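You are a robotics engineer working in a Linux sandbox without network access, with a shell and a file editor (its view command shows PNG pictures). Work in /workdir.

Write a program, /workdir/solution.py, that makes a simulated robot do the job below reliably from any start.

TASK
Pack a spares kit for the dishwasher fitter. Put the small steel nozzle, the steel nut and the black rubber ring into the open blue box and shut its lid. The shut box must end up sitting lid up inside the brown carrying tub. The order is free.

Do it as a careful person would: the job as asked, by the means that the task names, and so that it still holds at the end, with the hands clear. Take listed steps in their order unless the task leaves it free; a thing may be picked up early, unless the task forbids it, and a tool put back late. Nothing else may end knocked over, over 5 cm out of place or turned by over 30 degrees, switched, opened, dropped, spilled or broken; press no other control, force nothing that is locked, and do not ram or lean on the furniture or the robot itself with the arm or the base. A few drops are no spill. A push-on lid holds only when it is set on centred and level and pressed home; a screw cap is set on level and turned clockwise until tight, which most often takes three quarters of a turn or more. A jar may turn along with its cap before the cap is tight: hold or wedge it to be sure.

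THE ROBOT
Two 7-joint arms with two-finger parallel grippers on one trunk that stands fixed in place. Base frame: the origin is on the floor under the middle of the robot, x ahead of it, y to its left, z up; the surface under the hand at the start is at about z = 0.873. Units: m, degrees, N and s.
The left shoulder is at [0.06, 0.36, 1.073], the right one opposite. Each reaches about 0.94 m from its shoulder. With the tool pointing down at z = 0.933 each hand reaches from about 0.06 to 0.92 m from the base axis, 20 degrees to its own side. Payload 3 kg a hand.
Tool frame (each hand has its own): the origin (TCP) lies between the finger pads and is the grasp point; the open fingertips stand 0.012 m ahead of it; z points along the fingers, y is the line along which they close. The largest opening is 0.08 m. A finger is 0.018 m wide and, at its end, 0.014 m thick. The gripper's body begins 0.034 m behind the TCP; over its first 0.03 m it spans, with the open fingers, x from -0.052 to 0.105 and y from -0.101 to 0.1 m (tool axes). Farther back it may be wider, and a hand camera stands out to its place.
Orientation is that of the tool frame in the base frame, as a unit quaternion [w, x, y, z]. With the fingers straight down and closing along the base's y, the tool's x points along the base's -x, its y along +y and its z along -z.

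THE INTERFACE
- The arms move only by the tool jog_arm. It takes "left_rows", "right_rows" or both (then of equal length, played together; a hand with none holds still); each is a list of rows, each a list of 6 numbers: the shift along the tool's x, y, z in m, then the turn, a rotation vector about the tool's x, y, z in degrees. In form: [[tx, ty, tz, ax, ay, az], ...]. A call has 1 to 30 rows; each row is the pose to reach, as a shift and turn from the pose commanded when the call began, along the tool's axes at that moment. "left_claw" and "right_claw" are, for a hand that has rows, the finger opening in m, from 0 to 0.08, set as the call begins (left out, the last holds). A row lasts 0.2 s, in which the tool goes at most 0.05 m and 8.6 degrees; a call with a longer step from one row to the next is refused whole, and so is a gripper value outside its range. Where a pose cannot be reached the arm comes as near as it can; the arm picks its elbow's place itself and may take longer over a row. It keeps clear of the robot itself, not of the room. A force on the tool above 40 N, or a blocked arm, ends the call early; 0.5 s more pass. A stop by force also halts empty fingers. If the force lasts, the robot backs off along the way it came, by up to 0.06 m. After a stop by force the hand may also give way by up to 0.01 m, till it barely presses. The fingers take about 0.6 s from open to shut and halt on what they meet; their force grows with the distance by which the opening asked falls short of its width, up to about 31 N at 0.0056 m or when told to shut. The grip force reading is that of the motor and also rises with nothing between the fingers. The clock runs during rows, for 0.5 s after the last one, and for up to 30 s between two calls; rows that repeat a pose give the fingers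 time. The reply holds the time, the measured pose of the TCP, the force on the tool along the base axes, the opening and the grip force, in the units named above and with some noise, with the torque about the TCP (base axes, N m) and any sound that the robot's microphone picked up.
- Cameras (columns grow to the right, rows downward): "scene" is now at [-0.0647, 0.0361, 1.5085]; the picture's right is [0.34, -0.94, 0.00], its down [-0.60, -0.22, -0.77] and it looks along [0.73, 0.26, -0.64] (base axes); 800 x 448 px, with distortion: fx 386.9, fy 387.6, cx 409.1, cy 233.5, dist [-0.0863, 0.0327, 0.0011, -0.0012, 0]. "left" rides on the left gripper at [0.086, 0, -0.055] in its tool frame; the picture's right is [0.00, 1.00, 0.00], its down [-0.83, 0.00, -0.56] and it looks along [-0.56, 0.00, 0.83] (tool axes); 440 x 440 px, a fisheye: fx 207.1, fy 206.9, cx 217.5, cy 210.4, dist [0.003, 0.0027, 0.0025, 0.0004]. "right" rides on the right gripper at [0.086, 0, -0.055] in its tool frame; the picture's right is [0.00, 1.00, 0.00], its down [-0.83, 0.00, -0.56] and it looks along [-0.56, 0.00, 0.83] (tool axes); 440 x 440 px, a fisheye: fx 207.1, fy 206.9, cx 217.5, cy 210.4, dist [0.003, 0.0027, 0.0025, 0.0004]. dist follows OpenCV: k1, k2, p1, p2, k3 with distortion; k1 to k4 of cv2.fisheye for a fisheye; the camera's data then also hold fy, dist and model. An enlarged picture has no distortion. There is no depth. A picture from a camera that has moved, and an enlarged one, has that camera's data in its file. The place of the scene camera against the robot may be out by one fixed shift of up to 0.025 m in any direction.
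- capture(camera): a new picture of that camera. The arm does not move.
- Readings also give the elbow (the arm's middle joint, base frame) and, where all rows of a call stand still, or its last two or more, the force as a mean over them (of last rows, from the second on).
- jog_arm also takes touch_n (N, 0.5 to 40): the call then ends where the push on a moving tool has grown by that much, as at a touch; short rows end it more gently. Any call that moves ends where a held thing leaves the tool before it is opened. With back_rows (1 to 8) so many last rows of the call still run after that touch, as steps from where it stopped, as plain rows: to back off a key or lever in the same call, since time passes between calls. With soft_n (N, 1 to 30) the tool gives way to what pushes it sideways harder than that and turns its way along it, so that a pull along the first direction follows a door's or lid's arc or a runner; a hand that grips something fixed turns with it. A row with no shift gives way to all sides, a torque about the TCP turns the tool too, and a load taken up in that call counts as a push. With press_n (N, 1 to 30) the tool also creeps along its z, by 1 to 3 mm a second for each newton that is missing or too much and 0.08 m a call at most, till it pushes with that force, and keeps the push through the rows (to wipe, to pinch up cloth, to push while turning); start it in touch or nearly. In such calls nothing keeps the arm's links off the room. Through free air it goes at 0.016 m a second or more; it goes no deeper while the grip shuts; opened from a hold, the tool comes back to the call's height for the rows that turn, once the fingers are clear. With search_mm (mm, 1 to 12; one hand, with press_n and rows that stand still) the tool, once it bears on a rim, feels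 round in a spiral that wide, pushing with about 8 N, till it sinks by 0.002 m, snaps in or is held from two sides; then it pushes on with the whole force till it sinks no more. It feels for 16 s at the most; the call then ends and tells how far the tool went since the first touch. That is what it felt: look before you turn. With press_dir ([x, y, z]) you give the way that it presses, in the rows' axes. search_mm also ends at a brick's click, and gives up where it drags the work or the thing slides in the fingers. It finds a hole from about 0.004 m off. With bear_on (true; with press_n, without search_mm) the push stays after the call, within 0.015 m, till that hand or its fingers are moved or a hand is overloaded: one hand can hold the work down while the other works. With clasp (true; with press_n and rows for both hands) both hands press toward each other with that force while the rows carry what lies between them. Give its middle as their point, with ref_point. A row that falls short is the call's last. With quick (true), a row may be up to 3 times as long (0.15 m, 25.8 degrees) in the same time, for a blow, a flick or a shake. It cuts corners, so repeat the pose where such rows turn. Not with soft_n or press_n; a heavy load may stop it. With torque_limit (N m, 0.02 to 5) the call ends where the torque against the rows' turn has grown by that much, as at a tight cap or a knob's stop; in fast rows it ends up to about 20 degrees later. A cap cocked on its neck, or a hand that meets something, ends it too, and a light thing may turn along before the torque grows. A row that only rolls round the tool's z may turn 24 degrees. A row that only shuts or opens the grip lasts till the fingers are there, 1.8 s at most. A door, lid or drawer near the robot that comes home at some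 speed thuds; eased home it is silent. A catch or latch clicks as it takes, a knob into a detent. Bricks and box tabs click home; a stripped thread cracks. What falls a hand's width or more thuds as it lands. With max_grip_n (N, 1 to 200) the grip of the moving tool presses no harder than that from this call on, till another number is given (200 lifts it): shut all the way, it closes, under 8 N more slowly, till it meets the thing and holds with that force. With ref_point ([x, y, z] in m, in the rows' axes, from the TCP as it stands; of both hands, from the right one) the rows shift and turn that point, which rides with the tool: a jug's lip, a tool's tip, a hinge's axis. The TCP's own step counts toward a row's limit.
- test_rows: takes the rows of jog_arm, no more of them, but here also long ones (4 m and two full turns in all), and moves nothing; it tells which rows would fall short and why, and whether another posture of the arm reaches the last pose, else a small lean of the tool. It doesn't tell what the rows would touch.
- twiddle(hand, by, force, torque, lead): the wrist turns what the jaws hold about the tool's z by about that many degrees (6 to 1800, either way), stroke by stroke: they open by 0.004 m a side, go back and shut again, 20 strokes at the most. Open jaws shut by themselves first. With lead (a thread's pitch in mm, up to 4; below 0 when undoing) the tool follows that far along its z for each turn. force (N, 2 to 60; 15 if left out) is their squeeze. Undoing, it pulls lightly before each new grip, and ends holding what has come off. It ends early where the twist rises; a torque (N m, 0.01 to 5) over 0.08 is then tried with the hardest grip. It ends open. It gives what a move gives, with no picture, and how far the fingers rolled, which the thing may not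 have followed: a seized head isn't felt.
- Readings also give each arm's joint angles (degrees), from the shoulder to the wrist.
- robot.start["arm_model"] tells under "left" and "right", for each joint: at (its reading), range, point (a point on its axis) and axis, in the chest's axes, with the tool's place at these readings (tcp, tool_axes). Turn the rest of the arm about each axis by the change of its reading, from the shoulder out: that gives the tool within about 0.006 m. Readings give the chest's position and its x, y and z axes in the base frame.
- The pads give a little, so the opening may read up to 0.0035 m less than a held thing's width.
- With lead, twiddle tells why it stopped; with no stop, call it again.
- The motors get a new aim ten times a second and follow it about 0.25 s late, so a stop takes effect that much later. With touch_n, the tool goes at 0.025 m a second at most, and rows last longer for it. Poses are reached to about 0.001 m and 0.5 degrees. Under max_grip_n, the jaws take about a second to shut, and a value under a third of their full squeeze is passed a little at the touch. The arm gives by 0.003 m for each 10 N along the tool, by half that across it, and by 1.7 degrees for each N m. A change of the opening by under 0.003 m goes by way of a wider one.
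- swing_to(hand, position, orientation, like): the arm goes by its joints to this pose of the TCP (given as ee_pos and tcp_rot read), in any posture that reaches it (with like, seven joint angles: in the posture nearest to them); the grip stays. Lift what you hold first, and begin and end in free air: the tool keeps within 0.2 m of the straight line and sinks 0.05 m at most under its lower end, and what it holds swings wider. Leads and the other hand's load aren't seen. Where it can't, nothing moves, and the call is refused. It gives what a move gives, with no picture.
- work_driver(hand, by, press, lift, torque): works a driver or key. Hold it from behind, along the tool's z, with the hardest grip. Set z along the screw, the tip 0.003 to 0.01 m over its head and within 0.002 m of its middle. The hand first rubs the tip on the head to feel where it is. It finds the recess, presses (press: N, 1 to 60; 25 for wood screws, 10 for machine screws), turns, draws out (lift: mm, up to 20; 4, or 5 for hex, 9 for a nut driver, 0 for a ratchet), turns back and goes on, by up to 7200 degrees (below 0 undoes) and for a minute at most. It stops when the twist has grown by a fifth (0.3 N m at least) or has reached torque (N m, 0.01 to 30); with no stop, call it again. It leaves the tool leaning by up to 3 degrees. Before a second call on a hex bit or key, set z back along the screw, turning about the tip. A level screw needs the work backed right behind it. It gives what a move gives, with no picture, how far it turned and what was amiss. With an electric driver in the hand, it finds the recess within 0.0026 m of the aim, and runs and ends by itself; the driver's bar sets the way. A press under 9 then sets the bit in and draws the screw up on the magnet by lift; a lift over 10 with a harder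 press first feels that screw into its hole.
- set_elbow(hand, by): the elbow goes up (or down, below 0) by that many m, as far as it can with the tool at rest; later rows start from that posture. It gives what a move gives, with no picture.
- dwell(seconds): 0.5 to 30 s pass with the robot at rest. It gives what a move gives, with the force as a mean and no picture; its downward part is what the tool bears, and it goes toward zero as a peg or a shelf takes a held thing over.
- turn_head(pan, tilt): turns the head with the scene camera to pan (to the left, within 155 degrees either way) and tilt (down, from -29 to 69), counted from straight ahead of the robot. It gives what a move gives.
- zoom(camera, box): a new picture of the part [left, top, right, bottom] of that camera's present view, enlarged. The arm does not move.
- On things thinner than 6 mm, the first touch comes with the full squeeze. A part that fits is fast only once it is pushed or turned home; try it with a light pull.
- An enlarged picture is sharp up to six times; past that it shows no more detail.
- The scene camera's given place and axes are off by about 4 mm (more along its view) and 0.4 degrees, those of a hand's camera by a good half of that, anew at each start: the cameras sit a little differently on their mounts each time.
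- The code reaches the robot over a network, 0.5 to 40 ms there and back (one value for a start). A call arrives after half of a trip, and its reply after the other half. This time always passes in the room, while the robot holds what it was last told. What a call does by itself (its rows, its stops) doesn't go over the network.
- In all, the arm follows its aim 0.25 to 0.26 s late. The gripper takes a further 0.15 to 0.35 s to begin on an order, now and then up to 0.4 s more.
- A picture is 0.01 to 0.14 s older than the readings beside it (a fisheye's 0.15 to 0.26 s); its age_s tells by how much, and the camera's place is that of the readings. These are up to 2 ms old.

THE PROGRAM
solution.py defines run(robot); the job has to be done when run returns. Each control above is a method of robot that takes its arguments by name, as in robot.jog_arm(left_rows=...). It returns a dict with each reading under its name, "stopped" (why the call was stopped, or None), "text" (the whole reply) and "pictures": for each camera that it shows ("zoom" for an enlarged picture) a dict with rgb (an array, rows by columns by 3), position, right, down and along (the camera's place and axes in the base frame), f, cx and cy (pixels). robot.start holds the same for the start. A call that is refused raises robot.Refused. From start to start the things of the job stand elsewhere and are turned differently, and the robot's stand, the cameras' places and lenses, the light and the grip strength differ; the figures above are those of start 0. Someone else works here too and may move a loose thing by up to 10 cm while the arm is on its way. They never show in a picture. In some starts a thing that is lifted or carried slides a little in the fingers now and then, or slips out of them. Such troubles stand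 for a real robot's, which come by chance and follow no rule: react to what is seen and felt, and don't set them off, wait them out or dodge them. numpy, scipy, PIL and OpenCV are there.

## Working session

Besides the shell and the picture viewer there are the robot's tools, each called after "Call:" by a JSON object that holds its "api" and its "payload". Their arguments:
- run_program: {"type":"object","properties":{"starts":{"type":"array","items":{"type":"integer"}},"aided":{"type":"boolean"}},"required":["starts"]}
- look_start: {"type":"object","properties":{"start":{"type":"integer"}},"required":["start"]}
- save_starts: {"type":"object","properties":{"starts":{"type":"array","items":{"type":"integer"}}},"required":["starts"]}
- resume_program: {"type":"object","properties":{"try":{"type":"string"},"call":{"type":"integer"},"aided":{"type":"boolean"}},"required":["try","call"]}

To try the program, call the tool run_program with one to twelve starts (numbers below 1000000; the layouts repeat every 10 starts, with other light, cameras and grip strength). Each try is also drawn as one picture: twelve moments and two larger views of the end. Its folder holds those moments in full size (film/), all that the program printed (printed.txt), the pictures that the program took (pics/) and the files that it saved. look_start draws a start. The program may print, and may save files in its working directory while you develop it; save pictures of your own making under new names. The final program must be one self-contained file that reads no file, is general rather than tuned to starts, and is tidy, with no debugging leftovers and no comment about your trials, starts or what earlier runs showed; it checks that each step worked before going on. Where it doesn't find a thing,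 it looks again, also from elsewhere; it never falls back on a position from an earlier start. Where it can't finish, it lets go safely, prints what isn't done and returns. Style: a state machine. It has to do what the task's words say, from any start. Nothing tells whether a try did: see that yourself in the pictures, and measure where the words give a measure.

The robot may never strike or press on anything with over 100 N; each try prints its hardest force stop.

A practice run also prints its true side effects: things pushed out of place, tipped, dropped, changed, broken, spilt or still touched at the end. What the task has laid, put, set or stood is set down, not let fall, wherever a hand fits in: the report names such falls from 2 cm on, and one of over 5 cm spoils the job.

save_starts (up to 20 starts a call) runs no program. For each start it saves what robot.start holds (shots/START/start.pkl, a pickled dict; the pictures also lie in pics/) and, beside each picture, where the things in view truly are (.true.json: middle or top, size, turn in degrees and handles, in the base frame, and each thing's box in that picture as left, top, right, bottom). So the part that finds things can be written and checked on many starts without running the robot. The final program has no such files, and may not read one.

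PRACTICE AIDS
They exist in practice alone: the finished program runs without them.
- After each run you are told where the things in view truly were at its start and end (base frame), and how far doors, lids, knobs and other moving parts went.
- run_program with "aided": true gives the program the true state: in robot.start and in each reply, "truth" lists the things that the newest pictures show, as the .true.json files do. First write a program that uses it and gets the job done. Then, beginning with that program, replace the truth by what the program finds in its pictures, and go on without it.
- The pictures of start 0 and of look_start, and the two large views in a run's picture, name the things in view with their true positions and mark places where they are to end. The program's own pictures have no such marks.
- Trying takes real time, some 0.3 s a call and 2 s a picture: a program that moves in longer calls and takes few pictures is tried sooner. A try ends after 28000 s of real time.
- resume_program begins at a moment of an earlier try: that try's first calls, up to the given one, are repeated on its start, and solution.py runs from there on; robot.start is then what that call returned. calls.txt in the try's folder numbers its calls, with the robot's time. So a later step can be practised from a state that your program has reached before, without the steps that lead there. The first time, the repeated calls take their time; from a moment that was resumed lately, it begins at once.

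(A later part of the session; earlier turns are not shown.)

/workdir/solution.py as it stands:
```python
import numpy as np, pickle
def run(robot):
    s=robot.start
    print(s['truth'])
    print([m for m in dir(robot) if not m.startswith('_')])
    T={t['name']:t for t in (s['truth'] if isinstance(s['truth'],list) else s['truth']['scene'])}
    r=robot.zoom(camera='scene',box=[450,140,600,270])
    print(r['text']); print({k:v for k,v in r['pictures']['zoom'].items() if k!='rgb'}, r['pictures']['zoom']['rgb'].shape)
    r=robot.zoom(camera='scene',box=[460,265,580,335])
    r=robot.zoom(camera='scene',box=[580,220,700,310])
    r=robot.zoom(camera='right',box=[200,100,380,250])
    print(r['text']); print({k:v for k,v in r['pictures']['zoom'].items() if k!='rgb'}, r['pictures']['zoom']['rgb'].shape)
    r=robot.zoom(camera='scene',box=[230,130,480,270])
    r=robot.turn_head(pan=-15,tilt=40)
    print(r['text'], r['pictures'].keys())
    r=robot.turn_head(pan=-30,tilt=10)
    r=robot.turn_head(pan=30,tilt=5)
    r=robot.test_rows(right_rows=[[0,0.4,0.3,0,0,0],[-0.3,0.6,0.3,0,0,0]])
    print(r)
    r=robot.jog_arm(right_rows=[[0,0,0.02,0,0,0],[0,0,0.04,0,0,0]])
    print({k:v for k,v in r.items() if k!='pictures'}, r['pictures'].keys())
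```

Call:
{"api": "run_program", "payload": {"starts": [2], "aided": true}}

```text
start 2: the program ran to its end; ended at 6 s after 10 calls; force stops 0; side effects: none; picture: runs/003_start2/film.png
truly, at the start (base frame, m): rinse nozzle middle [0.47, 0.05, 0.885], turned -171.0 degrees; lunch box middle [0.718, -0.005, 0.894], turned -68.0 degrees; wash arm nut middle [0.538, -0.097, 0.881], turned 72.0 degrees; drain seal middle [0.632, -0.299, 0.876], turned 143.0 degrees; clearing tub middle [0.666, 0.424, 0.938], turned -74.0 degrees; lunch box lid middle [0.821, 0.037, 0.983], turned to 105.0 degrees (shut 0.0, open 105.0)
truly, at the end (base frame, m): rinse nozzle middle [0.47, 0.05, 0.885], turned -171.0 degrees; lunch box middle [0.718, -0.005, 0.894], turned -68.0 degrees; wash arm nut middle [0.538, -0.097, 0.881], turned 72.0 degrees; drain seal middle [0.632, -0.299, 0.876], turned 143.0 degrees; clearing tub middle [0.666, 0.424, 0.938], turned -74.0 degrees; lunch box lid middle [0.821, 0.037, 0.983], turned to 105.0 degrees (shut 0.0, open 105.0)
truly, parts that move: lunch box lid turns from 0 (shut) to 105 (open) degrees: 105 at the start, 105 to 105 on the way, 105 at the end
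-0.5, 0.3]\nleft_torque: [0.0, 0.02, 0.0]\nleft_grip_width: 0.0799\nleft_finger_force: 0.1\nleft_joint angles: [8.7, -3.9, 4.9, 98.5, 0.4, 85.3, 13.5]\nleft_elbow: [0.1186, 0.3437, 1.397]\nright_ee_pos: [0.5024, -0.1443, 1.2447]\nright_tcp_rot: [0.0, 0.0, 1.0, 0.0]\nright_contact_force: [0.1, -0.5, -0.6]\nright_torque: [0.01, -0.03, -0.02]\nright_grip_width: 0.0799\nright_finger_force: 0.1\nright_joint angles: [18.6, -12.1, 6.5, 106.5, 1.4, 85.6, 24.9]\nright_elbow: [0.0717, -0.3486, 1.3989]\nright joints allow a turn about the tool's z of: [90.0, -240.0]\nchest position: [0.0, -0.0002, 1.073]\nchest axes: [[1.0, 0.0, 0.0], [0.0, 1.0, 0.0], [0.0, 0.0, 1.0]]\nhead pan, tilt: [30.1, 5.1]", 't': 5.6, 'left_ee_pos': [0.583, 0.2309, 1.2381], 'left_tcp_rot': [0.0, 0.001, 1.0, -0.001], 'left_contact_force': [0.1, -0.5, 0.3], 'left_torque': [0.0, 0.02, 0.0], 'left_grip_width': 0.0799, 'left_finger_force': 0.1, 'left_joint angles': [8.7, -3.9, 4.9, 98.5, 0.4, 85.3, 13.5], 'left_elbow': [0.1186, 0.3437, 1.397], 'right_ee_pos': [0.5024, -0.1443, 1.2447], 'right_tcp_rot': [0.0, 0.0, 1.0, 0.0], 'right_contact_force': [0.1, -0.5, -0.6], 'right_torque': [0.01, -0.03, -0.02], 'right_grip_width': 0.0799, 'right_finger_force': 0.1, 'right_joint angles': [18.6, -12.1, 6.5, 106.5, 1.4, 85.6, 24.9], 'right_elbow': [0.0717, -0.3486, 1.3989], "right joints allow a turn about the tool's z of": [90.0, -240.0], 'chest position': [0.0, -0.0002, 1.073], 'chest axes': [[1.0, 0.0, 0.0], [0.0, 1.0, 0.0], [0.0, 0.0, 1.0]], 'head pan, tilt': [30.1, 5.1], 'truth': [{'name': 'rinse nozzle', 'centre': [0.47, 0.05, 0.885], 'size': [0.022, 0.022, 0.024], 'yaw': -171.0, 'tilt': 0, 'foot_top_z': [0.873, 0.897]}, {'name': 'lunch box', 'centre': [0.718, -0.005, 0.894], 'size': [0.21, 0.138, 0.043], 'yaw': -68.0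, 'tilt': 0, 'foot_top_z': [0.873, 0.916]}, {'name': 'wash arm nut', 'centre': [0.538, -0.097, 0.881], 'size': [0.03, 0.03, 0.017], 'yaw': 72.0, 'tilt': 0, 'foot_top_z': [0.873, 0.89]}, {'name': 'drain seal', 'centre': [0.632, -0.299, 0.876], 'size': [0.052, 0.045, 0.01], 'yaw': 143.0, 'tilt': 0, 'foot_top_z': [0.872, 0.881]}, {'name': 'clearing tub', 'centre': [0.666, 0.424, 0.938], 'size': [0.5, 0.34, 0.13], 'yaw': -74.0, 'tilt': 0, 'foot_top_z': [0.873, 1.003]}, {'name': 'lunch box lid', 'centre': [0.821, 0.037, 0.983], 'handles': [[0.823, 0.038, 1.054]], 'moves': 'turns', 'axis': [-0.38, 0.92, 0.0], 'pivot': [0.784, 0.022, 0.917], 'now': 105.0, 'shut_open': [0.0, 105.0]}]} dict_keys([])
```

```bash
cd /workdir; ls runs/003_start2 runs/003_start2/*/; cat runs/003_start2/calls.txt; cut -c1-700 runs/003_start2/printed.txt | grep -v -E "^(left_|right_|chest)"
```

```text
runs/003_start2:
calls.txt
film
film.png
pics
printed.txt
solution.py

runs/003_start2/film/:
00_0s.png
01_0s.png
02_0s.png
03_6s.png
04_6s.png
05_6s.png
06_6s.png
07_6s.png
08_6s.png
09_6s.png
10_6s.png
11_6s.png

runs/003_start2/pics/:
000_left.json
000_left.png
000_right.json
000_right.png
000_scene.json
000_scene.png
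001_zoom.json
001_zoom.png
002_zoom.json
002_zoom.png
003_zoom.json
003_zoom.png
004_zoom.json
004_zoom.png
005_zoom.json
005_zoom.png
1 0.1 s zoom
2 0.1 s zoom
3 0.1 s zoom
4 0.1 s zoom
5 0.2 s zoom
6 1.6 s turn_head
7 3.0 s turn_head
8 4.7 s turn_head
9 4.7 s test_rows
10 5.6 s jog_arm
[{'name': 'rinse nozzle', 'centre': [0.47, 0.05, 0.885], 'size': [0.022, 0.022, 0.024], 'yaw': -171.0, 'tilt': 0, 'foot_top_z': [0.873, 0.897]}, {'name': 'lunch box', 'centre': [0.718, -0.005, 0.894], 'size': [0.21, 0.138, 0.043], 'yaw': -68.0, 'tilt': 0, 'foot_top_z': [0.873, 0.916]}, {'name': 'wash arm nut', 'centre': [0.538, -0.097, 0.881], 'size': [0.03, 0.03, 0.017], 'yaw': 72.0, 'tilt': 0, 'foot_top_z': [0.873, 0.89]}, {'name': 'drain seal', 'centre': [0.632, -0.299, 0.876], 'size': [0.052, 0.045, 0.01], 'yaw': 143.0, 'tilt': 0, 'foot_top_z': [0.872, 0.881]}, {'name': 'clearing tub', 'centre': [0.666, 0.424, 0.938], 'size': [0.5, 0.34, 0.13], 'yaw': -74.0, 'tilt': 0, 'foot_top_z': [0.8
['Refused', 'start']
3.36 times; it has an f, cx and cy of its own
{'position': array([-0.0652,  0.0358,  1.5073]), 'right': array([ 0.3408, -0.9401,  0.    ]), 'down': array([-0.6053, -0.2194, -0.7652]), 'along': array([ 0.7194,  0.2608, -0.6438]), 'f': 1259.8, 'cx': 0.7, 'cy': 322.9, 'age_s': 0.028} (448, 800, 3)
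1.72 times; it has an f, cx and cy of its own
{'position': array([ 0.417 , -0.1441,  1.3403]), 'right': array([-1.1e-03,  1.0e+00, -4.0e-04]), 'down': array([0.8267, 0.0011, 0.5627]), 'along': array([ 5.627e-01,  3.000e-04, -8.267e-01]), 'f': 357.2, 'cx': 33.2, 'cy': 314.0, 'age_s': 0.212} (440, 440, 3)
t: 1.6
head pan, tilt: [-15.1, 40.1] dict_keys([])
{'stopped': None, 'text': 'right hand would fall short: row 1, 2 (row 1: the arm would meet the other arm; short by 0.1 m and 0.0 degrees; no clear posture reaches the last pose from here)', 'right hand would fall short': 'row 1, 2 (row 1: the arm would meet the other arm; short by 0.1 m and 0.0 degrees; no clear posture reaches the last pose from here)', 'truth': [{'name': 'rinse nozzle', 'centre': [0.47, 0.05, 0.885], 'size': [0.022, 0.022, 0.024], 'yaw': -171.0, 'tilt': 0, 'foot_top_z': [0.873, 0.897]}, {'name': 'lunch box', 'centre': [0.718, -0.005, 0.894], 'size': [0.21, 0.138, 0.043], 'yaw': -68.0, 'tilt': 0, 'foot_top_z': [0.873, 0.916]}, {'name': 'wash arm nut', 'centre': [0.538, -0.
{'stopped': None, 'text': "t: 5.6\nleft_ee_pos: [0.583, 0.2309, 1.2381]\nleft_tcp_rot: [0.0, 0.001, 1.0, -0.001]\nleft_contact_force: [0.1, -0.5, 0.3]\nleft_torque: [0.0, 0.02, 0.0]\nleft_grip_width: 0.0799\nleft_finger_force: 0.1\nleft_joint angles: [8.7, -3.9, 4.9, 98.5, 0.4, 85.3, 13.5]\nleft_elbow: [0.1186, 0.3437, 1.397]\nright_ee_pos: [0.5024, -0.1443, 1.2447]\nright_tcp_rot: [0.0, 0.0, 1.0, 0.0]\nright_contact_force: [0.1, -0.5, -0.6]\nright_torque: [0.01, -0.03, -0.02]\nright_grip_width: 0.0799\nright_finger_force: 0.1\nright_joint angles: [18.6, -12.1, 6.5, 106.5, 1.4, 85.6, 24.9]\nright_elbow: [0.0717, -0.3486, 1.3989]\nright joints allow a turn about the tool's z of: [90.0, -240.0
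```

View /workdir/runs/003_start2/pics/001_zoom.png

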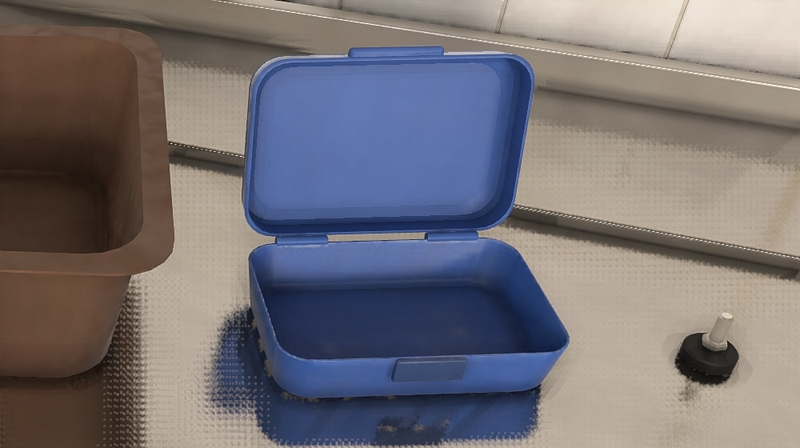

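View /workdir/runs/003_start2/pics/002_zoom.png

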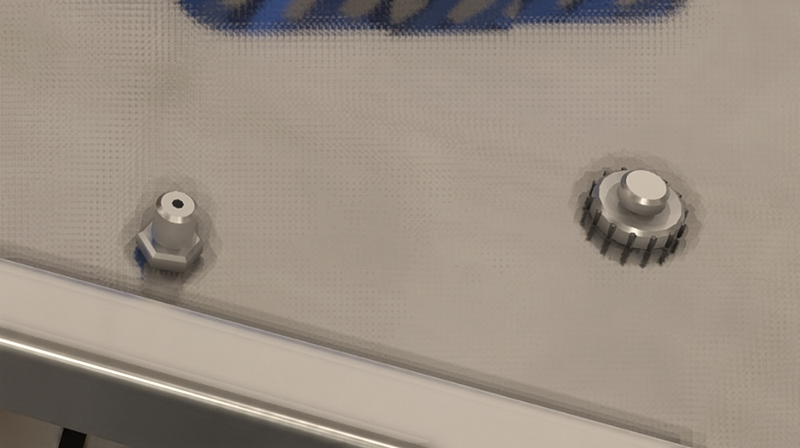

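View /workdir/runs/003_start2/pics/003_zoom.png

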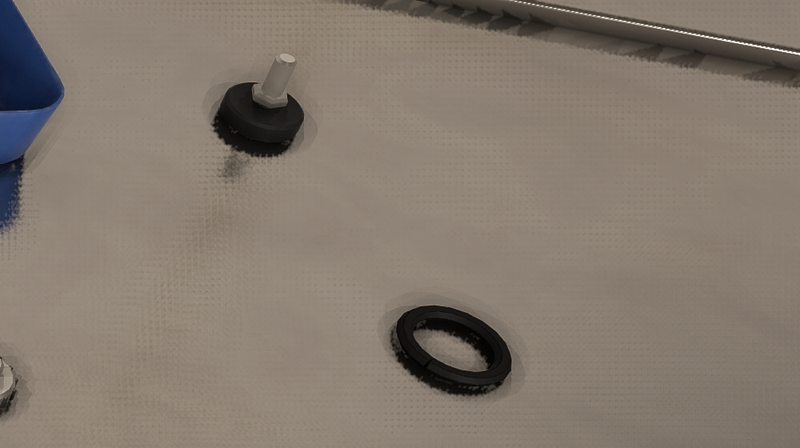

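View /workdir/runs/003_start2/pics/004_zoom.png

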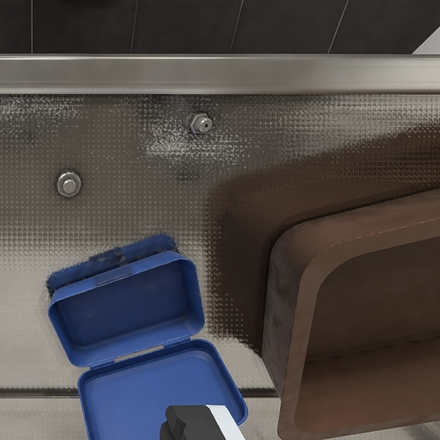

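View /workdir/runs/003_start2/film.png

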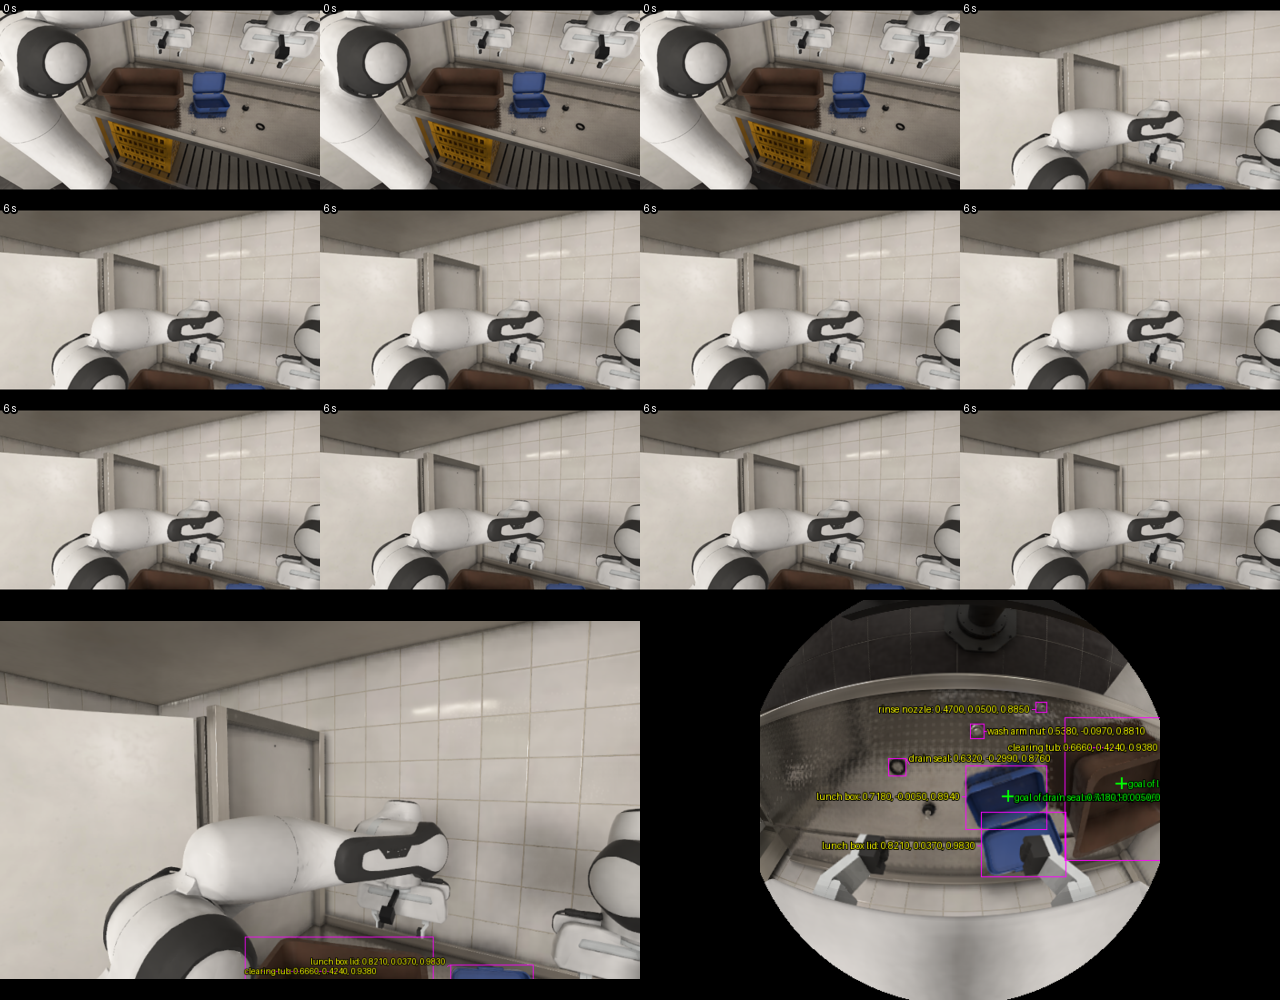

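```bash
mkdir -p /workdir/dev; cd /workdir; cat > dev/lib0.py <<'EOF'
import numpy as np, pickle, cv2
from scipy.spatial.transform import Rotation as Rot
def quat_R(q): return Rot.from_quat([q[1],q[2],q[3],q[0]]).as_matrix()
def Rz(a):
    a=np.radians(a); return np.array([[np.cos(a),-np.sin(a),0],[np.sin(a),np.cos(a),0],[0,0,1]])
def down(yaw=0,ly=0,lx=0):
    return Rz(yaw)@np.diag([-1.,1,-1])@Rot.from_rotvec([np.radians(lx),np.radians(ly),0]).as_matrix()
class Bot:
    def __init__(s,robot):
        s.r=robot; s.last=dict(robot.start); s.n=0; s.log=[]
        s.T={t['name']:t for t in robot.start.get('truth',[])}
    def call(s,name,**k):
        r=getattr(s.r,name)(**k)
        s.last.update(r)
        for t in r.get('truth',[]): s.T[t['name']]=t
        s.log.append((name,k,{a:b for a,b in r.items()}))
        return r
    def save(s): pickle.dump(s.log,open('log.pkl','wb'))
    def pose(s,h): return np.array(s.last[h+'_ee_pos']),quat_R(s.last[h+'_tcp_rot'])
    def go(s,h,way,claw=None,step=0.04,astep=7,hold=0,say=True,**k):
        p,R=s.pose(h); pts=[]
        for q,Q in way:
            q=np.array(q,float); rv=Rot.from_matrix(R.T@Q).as_rotvec()
            n=max(1,int(np.ceil(max(np.linalg.norm(q-p)/step,np.degrees(np.linalg.norm(rv))/astep))))
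            for i in range(1,n+1): pts.append((p+(q-p)*i/n,R@Rot.from_rotvec(rv*i/n).as_matrix()))
            p,R=q,Q
        pts+= [pts[-1]]*hold
        while pts:
            ch,pts=pts[:30],pts[30:]
            p,R=s.pose(h)
            rows=[[*map(float,R.T@(q-p)),*map(float,np.degrees(Rot.from_matrix(R.T@Q).as_rotvec()))] for q,Q in ch]
            kk=dict(k); kk[h+'_rows']=rows
            if claw is not None: kk[h+'_claw']=claw
            r=s.call('jog_arm',**kk)
            if say: s.say(h,r)
            if r['stopped']: break
        return r
    def say(s,h,r):
        known=('t','text','pictures','truth','chest position','chest axes','head pan, tilt','stopped')
        ex={k:v for k,v in r.items() if k not in known and not k.startswith('left_') and not k.startswith('right_') and 'allow' not in k}
        print(len(s.log),r['t'],h,r[h+'_ee_pos'],'F',r[h+'_contact_force'],'T',r[h+'_torque'],'w',r[h+'_grip_width'],r[h+'_finger_force'],'q',r[h+'_joint angles'],r['stopped'] or '',ex or '')
def project(c,P):
    P=np.asarray(P,float); d=P-c['position']
    x,y,z=d@c['right'],d@c['down'],d@c['along']
    f=c['f']; fy=c.get('fy',f); m=c.get('model')
    if m=='fisheye':
        r=np.hypot(x,y)+1e-12; t=np.arctan2(r,z); k=c['dist']
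        td=t*(1+k[0]*t**2+k[1]*t**4+k[2]*t**6+k[3]*t**8); u,v=x/r*td,y/r*td
    else:
        u,v=x/z,y/z
        if m=='radial':
            k1,k2,p1,p2,k3=c['dist']; r2=u*u+v*v; g=1+k1*r2+k2*r2**2+k3*r2**3
            u,v=u*g+2*p1*u*v+p2*(r2+2*u*u),v*g+p1*(r2+2*v*v)+2*p2*u*v
    return np.stack([c['cx']+f*u,c['cy']+fy*v],-1)
def zoom_at(b,cam,P,half):
    c=b.call('capture',camera=cam)['pictures'][cam]
    u,v=project(c,P); H,W=c['rgb'].shape[:2]
    hx=half*W/H
    return b.call('zoom',camera=cam,box=[int(max(0,u-hx)),int(max(0,v-half)),int(min(W,u+hx)),int(min(H,v+half))])['pictures']['zoom']
EOF
cat > dev/e1.py <<'EOF'
def run(robot):
    b=Bot(robot)
    b.call('turn_head',pan=0,tilt=25)
    b.go('left',[([0.35,0.5,1.25],down(0))])
    b.go('right',[([0.5,-0.05,1.25],down(0))])
    zoom_at(b,'scene',[0.5,-0.05,1.37],130)
    b.go('right',[([0.5,-0.05,1.25],down(90))])
    zoom_at(b,'scene',[0.5,-0.05,1.37],130)
    b.go('right',[([0.5,-0.05,1.25],down(0))])
    b.go('right',[([0.5,-0.05,1.25],down(-90))],claw=0.0)
    zoom_at(b,'scene',[0.5,-0.05,1.37],130)
    b.go('right',[([0.5,-0.05,1.25],down(0))],claw=0.04)
    b.call('turn_head',pan=0,tilt=42)
    # views of the box
    B=np.array(b.T['lunch box']['centre'])
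    b.go('right',[([0.7,-0.05,1.15],down(20))],claw=0.08)
    zoom_at(b,'right',B+[0.03,0,0.04],130)
    b.go('right',[([0.7,-0.25,1.1],down(110))],claw=0.08)
    zoom_at(b,'right',B+[0.03,0,0.04],130)
    b.go('right',[([0.55,-0.35,1.2],down(0))],claw=0.08)
    b.call('capture',camera='right')
    b.call('capture',camera='scene')
    b.go('left',[([0.7,0.42,1.25],down(0))])
    b.call('capture',camera='left')
    zoom_at(b,'left',[0.666,0.424,0.95],150)
    b.save()
EOF
cat dev/lib0.py dev/e1.py > solution.py
```

```text
(no output)
```

Call:
{"api": "run_program", "payload": {"starts": [2], "aided": true}}

```text
start 2: the program ran to its end; ended at 32 s after 27 calls; force stops 0; side effects: none; picture: runs/004_start2/film.png
truly, at the start (base frame, m): rinse nozzle middle [0.47, 0.05, 0.885], turned -171.0 degrees; lunch box middle [0.718, -0.005, 0.894], turned -68.0 degrees; wash arm nut middle [0.538, -0.097, 0.881], turned 72.0 degrees; drain seal middle [0.632, -0.299, 0.876], turned 143.0 degrees; clearing tub middle [0.666, 0.424, 0.938], turned -74.0 degrees; lunch box lid middle [0.821, 0.037, 0.983], turned to 105.0 degrees (shut 0.0, open 105.0)
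truly, at the end (base frame, m): rinse nozzle middle [0.47, 0.05, 0.885], turned -171.0 degrees; lunch box middle [0.718, -0.005, 0.894], turned -68.0 degrees; wash arm nut middle [0.538, -0.097, 0.881], turned 72.0 degrees; drain seal middle [0.632, -0.299, 0.876], turned 143.0 degrees; clearing tub middle [0.666, 0.424, 0.938], turned -74.0 degrees; lunch box lid middle [0.821, 0.037, 0.983], turned to 105.0 degrees (shut 0.0, open 105.0); levelling foot middle [0.774, -0.227, 0.894], turned -90.0 degrees
truly, parts that move: lunch box lid turns from 0 (shut) to 105 (open) degrees: 105 at the start, 105 to 105 on the way, 105 at the end
2 3.6 left [0.35, 0.5, 1.2497] F [0.6, 0.1, 0.1] T [0.03, 0.04, -0.05] w 0.0799 0.1 q [-3.1, -43.5, -14.6, 129.8, -9.7, 92.7, -14.4]  
3 4.8 right [0.4997, -0.0493, 1.2504] F [-0.6, -0.9, 0.4] T [0.0, -0.03, -0.03] w 0.0799 0.1 q [22.4, -3.5, 12.4, 96.2, 0.6, 87.4, 34.8]  
6 7.9 right [0.4995, -0.0507, 1.2507] F [-0.7, -0.1, -0.1] T [0.03, 0.0, 0.0] w 0.0799 0.0 q [24.1, -3.9, 10.5, 96.7, 1.0, 86.9, -55.9]  
9 11.1 right [0.5007, -0.0501, 1.2492] F [-0.3, -0.2, -0.3] T [-0.01, 0.0, 0.01] w 0.0799 0.1 q [21.4, -3.8, 13.1, 96.7, 0.9, 86.8, 35.1]  
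10 16.3 right [0.5001, -0.0498, 1.2498] F [-0.3, -0.1, -0.1] T [0.01, 0.0, -0.02] w 0.0001 16.5 q [-69.7, -47.7, 68.4, 92.6, 44.7, 104.1, 93.1]  
13 19.5 right [0.5002, -0.0493, 1.2499] F [0.2, -0.3, 1.1] T [-0.08, -0.05, -0.02] w 0.0401 0.1 q [-58.5, -28.7, 73.7, 94.9, 27.8, 93.4, 14.3]  
15 22.7 right [0.6998, -0.0506, 1.1501] F [-0.1, 0.8, 0.4] T [-0.04, -0.04, 0.03] w 0.0801 0.0 q [-119.7, -45.8, 116.4, 60.0, 40.0, 94.4, -10.6]  
18 25.9 right [0.699, -0.2498, 1.0997] F [-0.2, 0.4, -0.1] T [-0.07, 0.04, -0.02] w 0.0801 0.0 q [-123.8, -27.0, 122.7, 91.1, 23.5, 74.8, -114.7]  
21 29.7 right [0.5502, -0.3498, 1.1998] F [0.4, -0.3, 0.2] T [0.02, 0.01, -0.01] w 0.0801 0.0 q [-73.3, -31.9, 59.0, 112.9, 27.1, 85.1, -20.6]  
24 32.0 left [0.6989, 0.4207, 1.2502] F [0.1, 0.7, 0.8] T [-0.01, 0.01, 0.01] w 0.0799 0.2 q [2.5, 18.5, -10.5, 67.6, 3.3, 94.2, -7.3]
```

```bash
cd /workdir; ls runs/004_start2 runs/004_start2/pics/*.png; cat > dev/mont.py <<'EOF'
import sys,cv2,numpy as np
out,cols,w=sys.argv[1],int(sys.argv[2]),int(sys.argv[3])
ims=[cv2.imread(f) for f in sys.argv[4:]]
ims=[cv2.resize(i,(w,int(i.shape[0]*w/i.shape[1])),interpolation=cv2.INTER_AREA if w<i.shape[1] else cv2.INTER_CUBIC) for i in ims]
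h=max(i.shape[0] for i in ims)
ims=[np.pad(i,((0,h-i.shape[0]),(0,0),(0,0))) for i in ims]
for i,f in zip(ims,sys.argv[4:]): cv2.putText(i,f.split('/')[-1][:-4],(4,14),0,0.45,(0,255,255),1)
while len(ims)%cols: ims.append(ims[0]*0)
cv2.imwrite(out,np.vstack([np.hstack(ims[i:i+cols]) for i in range(0,len(ims),cols)]))
EOF
P=runs/004_start2/pics; python3 dev/mont.py pics/a.png 2 800 $P/002_zoom.png $P/004_zoom.png $P/006_zoom.png $P/012_scene.png;  python3 dev/mont.py pics/b.png 3 520 $P/008_zoom.png $P/010_zoom.png $P/011_right.png $P/013_left.png $P/015_zoom.png
```

```text
runs/004_start2/pics/000_left.png
runs/004_start2/pics/000_right.png
runs/004_start2/pics/000_scene.png
runs/004_start2/pics/004_scene.png
runs/004_start2/pics/005_zoom.png
runs/004_start2/pics/007_scene.png
runs/004_start2/pics/008_zoom.png
runs/004_start2/pics/012_scene.png
runs/004_start2/pics/013_zoom.png
runs/004_start2/pics/018_right.png
runs/004_start2/pics/019_zoom.png
runs/004_start2/pics/021_right.png
runs/004_start2/pics/022_zoom.png
runs/004_start2/pics/025_right.png
runs/004_start2/pics/026_scene.png
runs/004_start2/pics/028_left.png
runs/004_start2/pics/029_left.png
runs/004_start2/pics/030_zoom.png

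runs/004_start2:
calls.txt
film
film.png
log.pkl
pics
printed.txt
solution.py[ WARN:0@0.015] global loadsave.cpp:275 findDecoder imread_('runs/004_start2/pics/002_zoom.png'): can't open/read file: check file path/integrity
[ WARN:0@0.016] global loadsave.cpp:275 findDecoder imread_('runs/004_start2/pics/004_zoom.png'): can't open/read file: check file path/integrity
[ WARN:0@0.016] global loadsave.cpp:275 findDecoder imread_('runs/004_start2/pics/006_zoom.png'): can't open/read file: check file path/integrity
Traceback (most recent call last):
  File "/workdir/dev/mont.py", line 4, in <module>
    ims=[cv2.resize(i,(w,int(i.shape[0]*w/i.shape[1])),interpolation=cv2.INTER_AREA if w<i.shape[1] else cv2.INTER_CUBIC) for i in ims]
                             ^^^^^^^
AttributeError: 'NoneType' object has no attribute 'shape'
[ WARN:0@0.025] global loadsave.cpp:275 findDecoder imread_('runs/004_start2/pics/010_zoom.png'): can't open/read file: check file path/integrity
[ WARN:0@0.025] global loadsave.cpp:275 findDecoder imread_('runs/004_start2/pics/011_right.png'): can't open/read file: check file path/integrity
[ WARN:0@0.025] global loadsave.cpp:275 findDecoder imread_('runs/004_start2/pics/013_left.png'): can't open/read file: check file path/integrity
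[ WARN:0@0.025] global loadsave.cpp:275 findDecoder imread_('runs/004_start2/pics/015_zoom.png'): can't open/read file: check file path/integrity
Traceback (most recent call last):
  File "/workdir/dev/mont.py", line 4, in <module>
    ims=[cv2.resize(i,(w,int(i.shape[0]*w/i.shape[1])),interpolation=cv2.INTER_AREA if w<i.shape[1] else cv2.INTER_CUBIC) for i in ims]
                             ^^^^^^^
AttributeError: 'NoneType' object has no attribute 'shape'
```

View /workdir/pics/a.png

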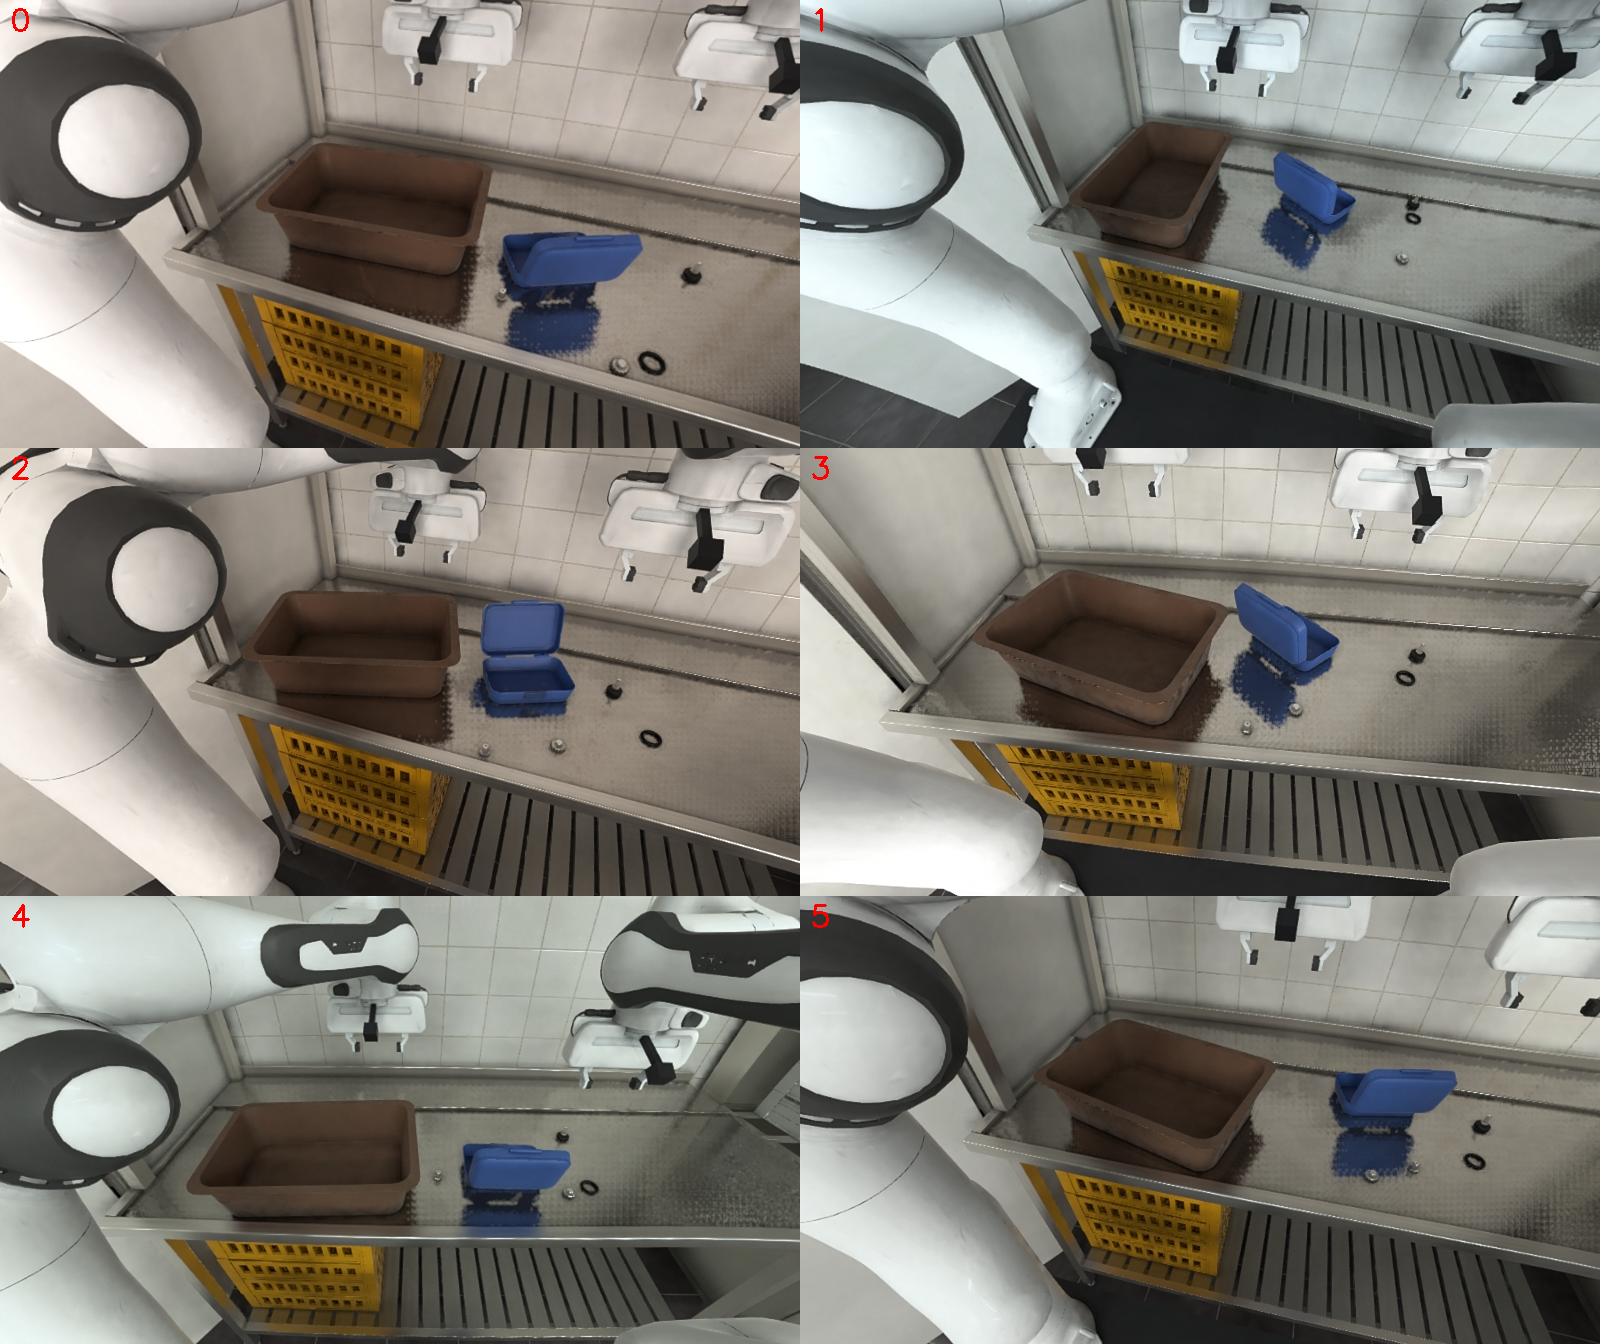

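View /workdir/pics/b.png

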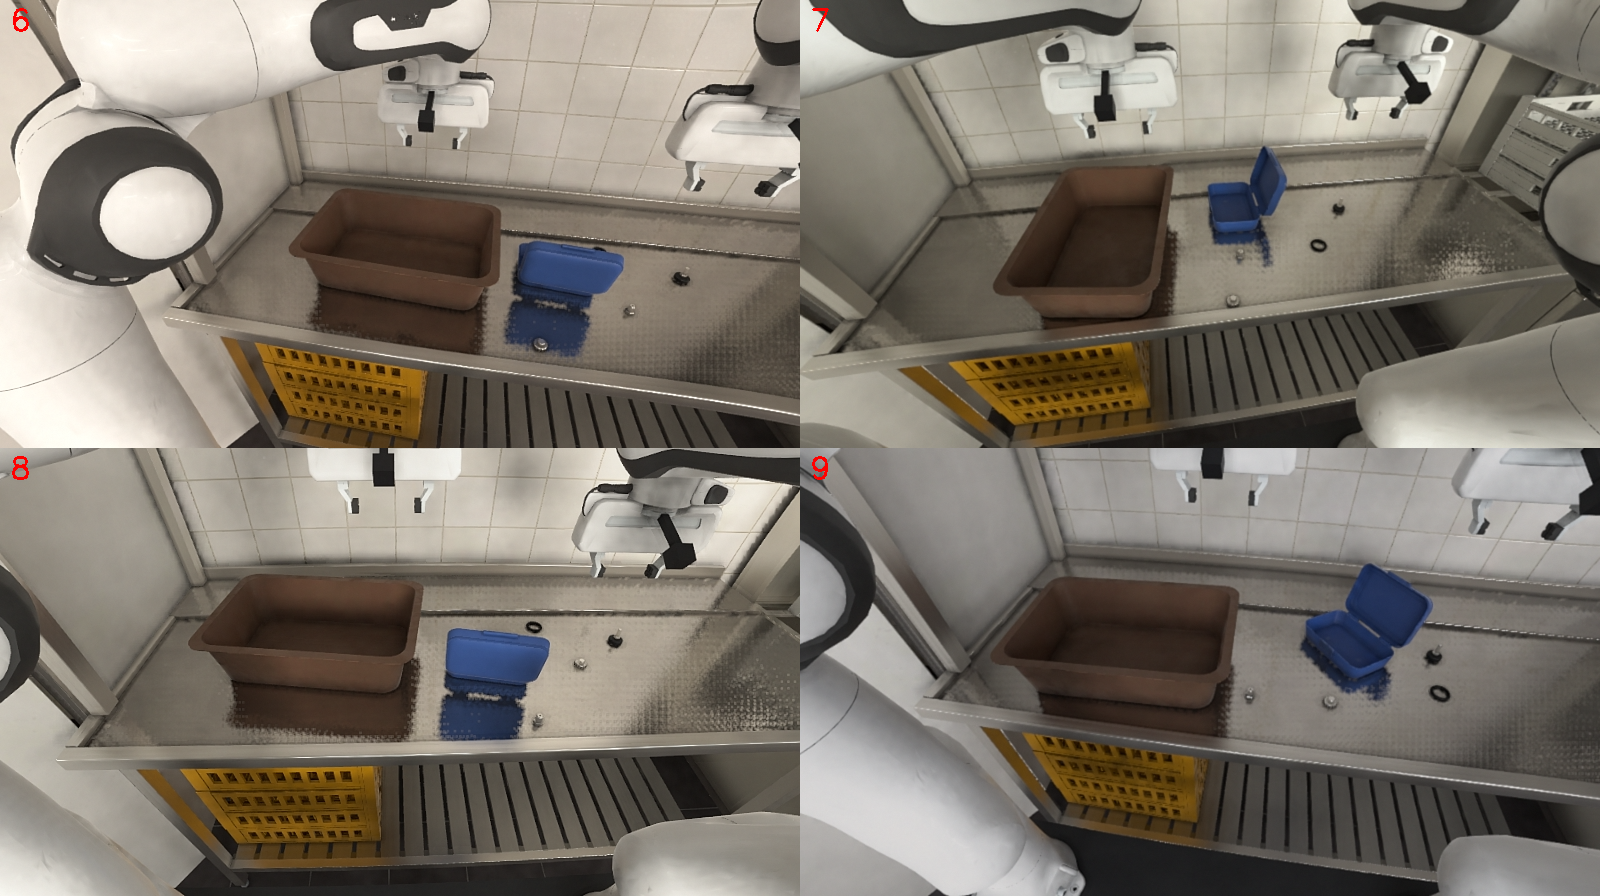

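```bash
cd /workdir; P=runs/004_start2/pics; python3 dev/mont.py pics/a.png 2 800 $P/005_zoom.png $P/008_zoom.png $P/013_zoom.png $P/026_scene.png;  python3 dev/mont.py pics/b.png 3 520 $P/019_zoom.png $P/022_zoom.png $P/025_right.png $P/028_left.png $P/030_zoom.png
```

```text
(no output)
```

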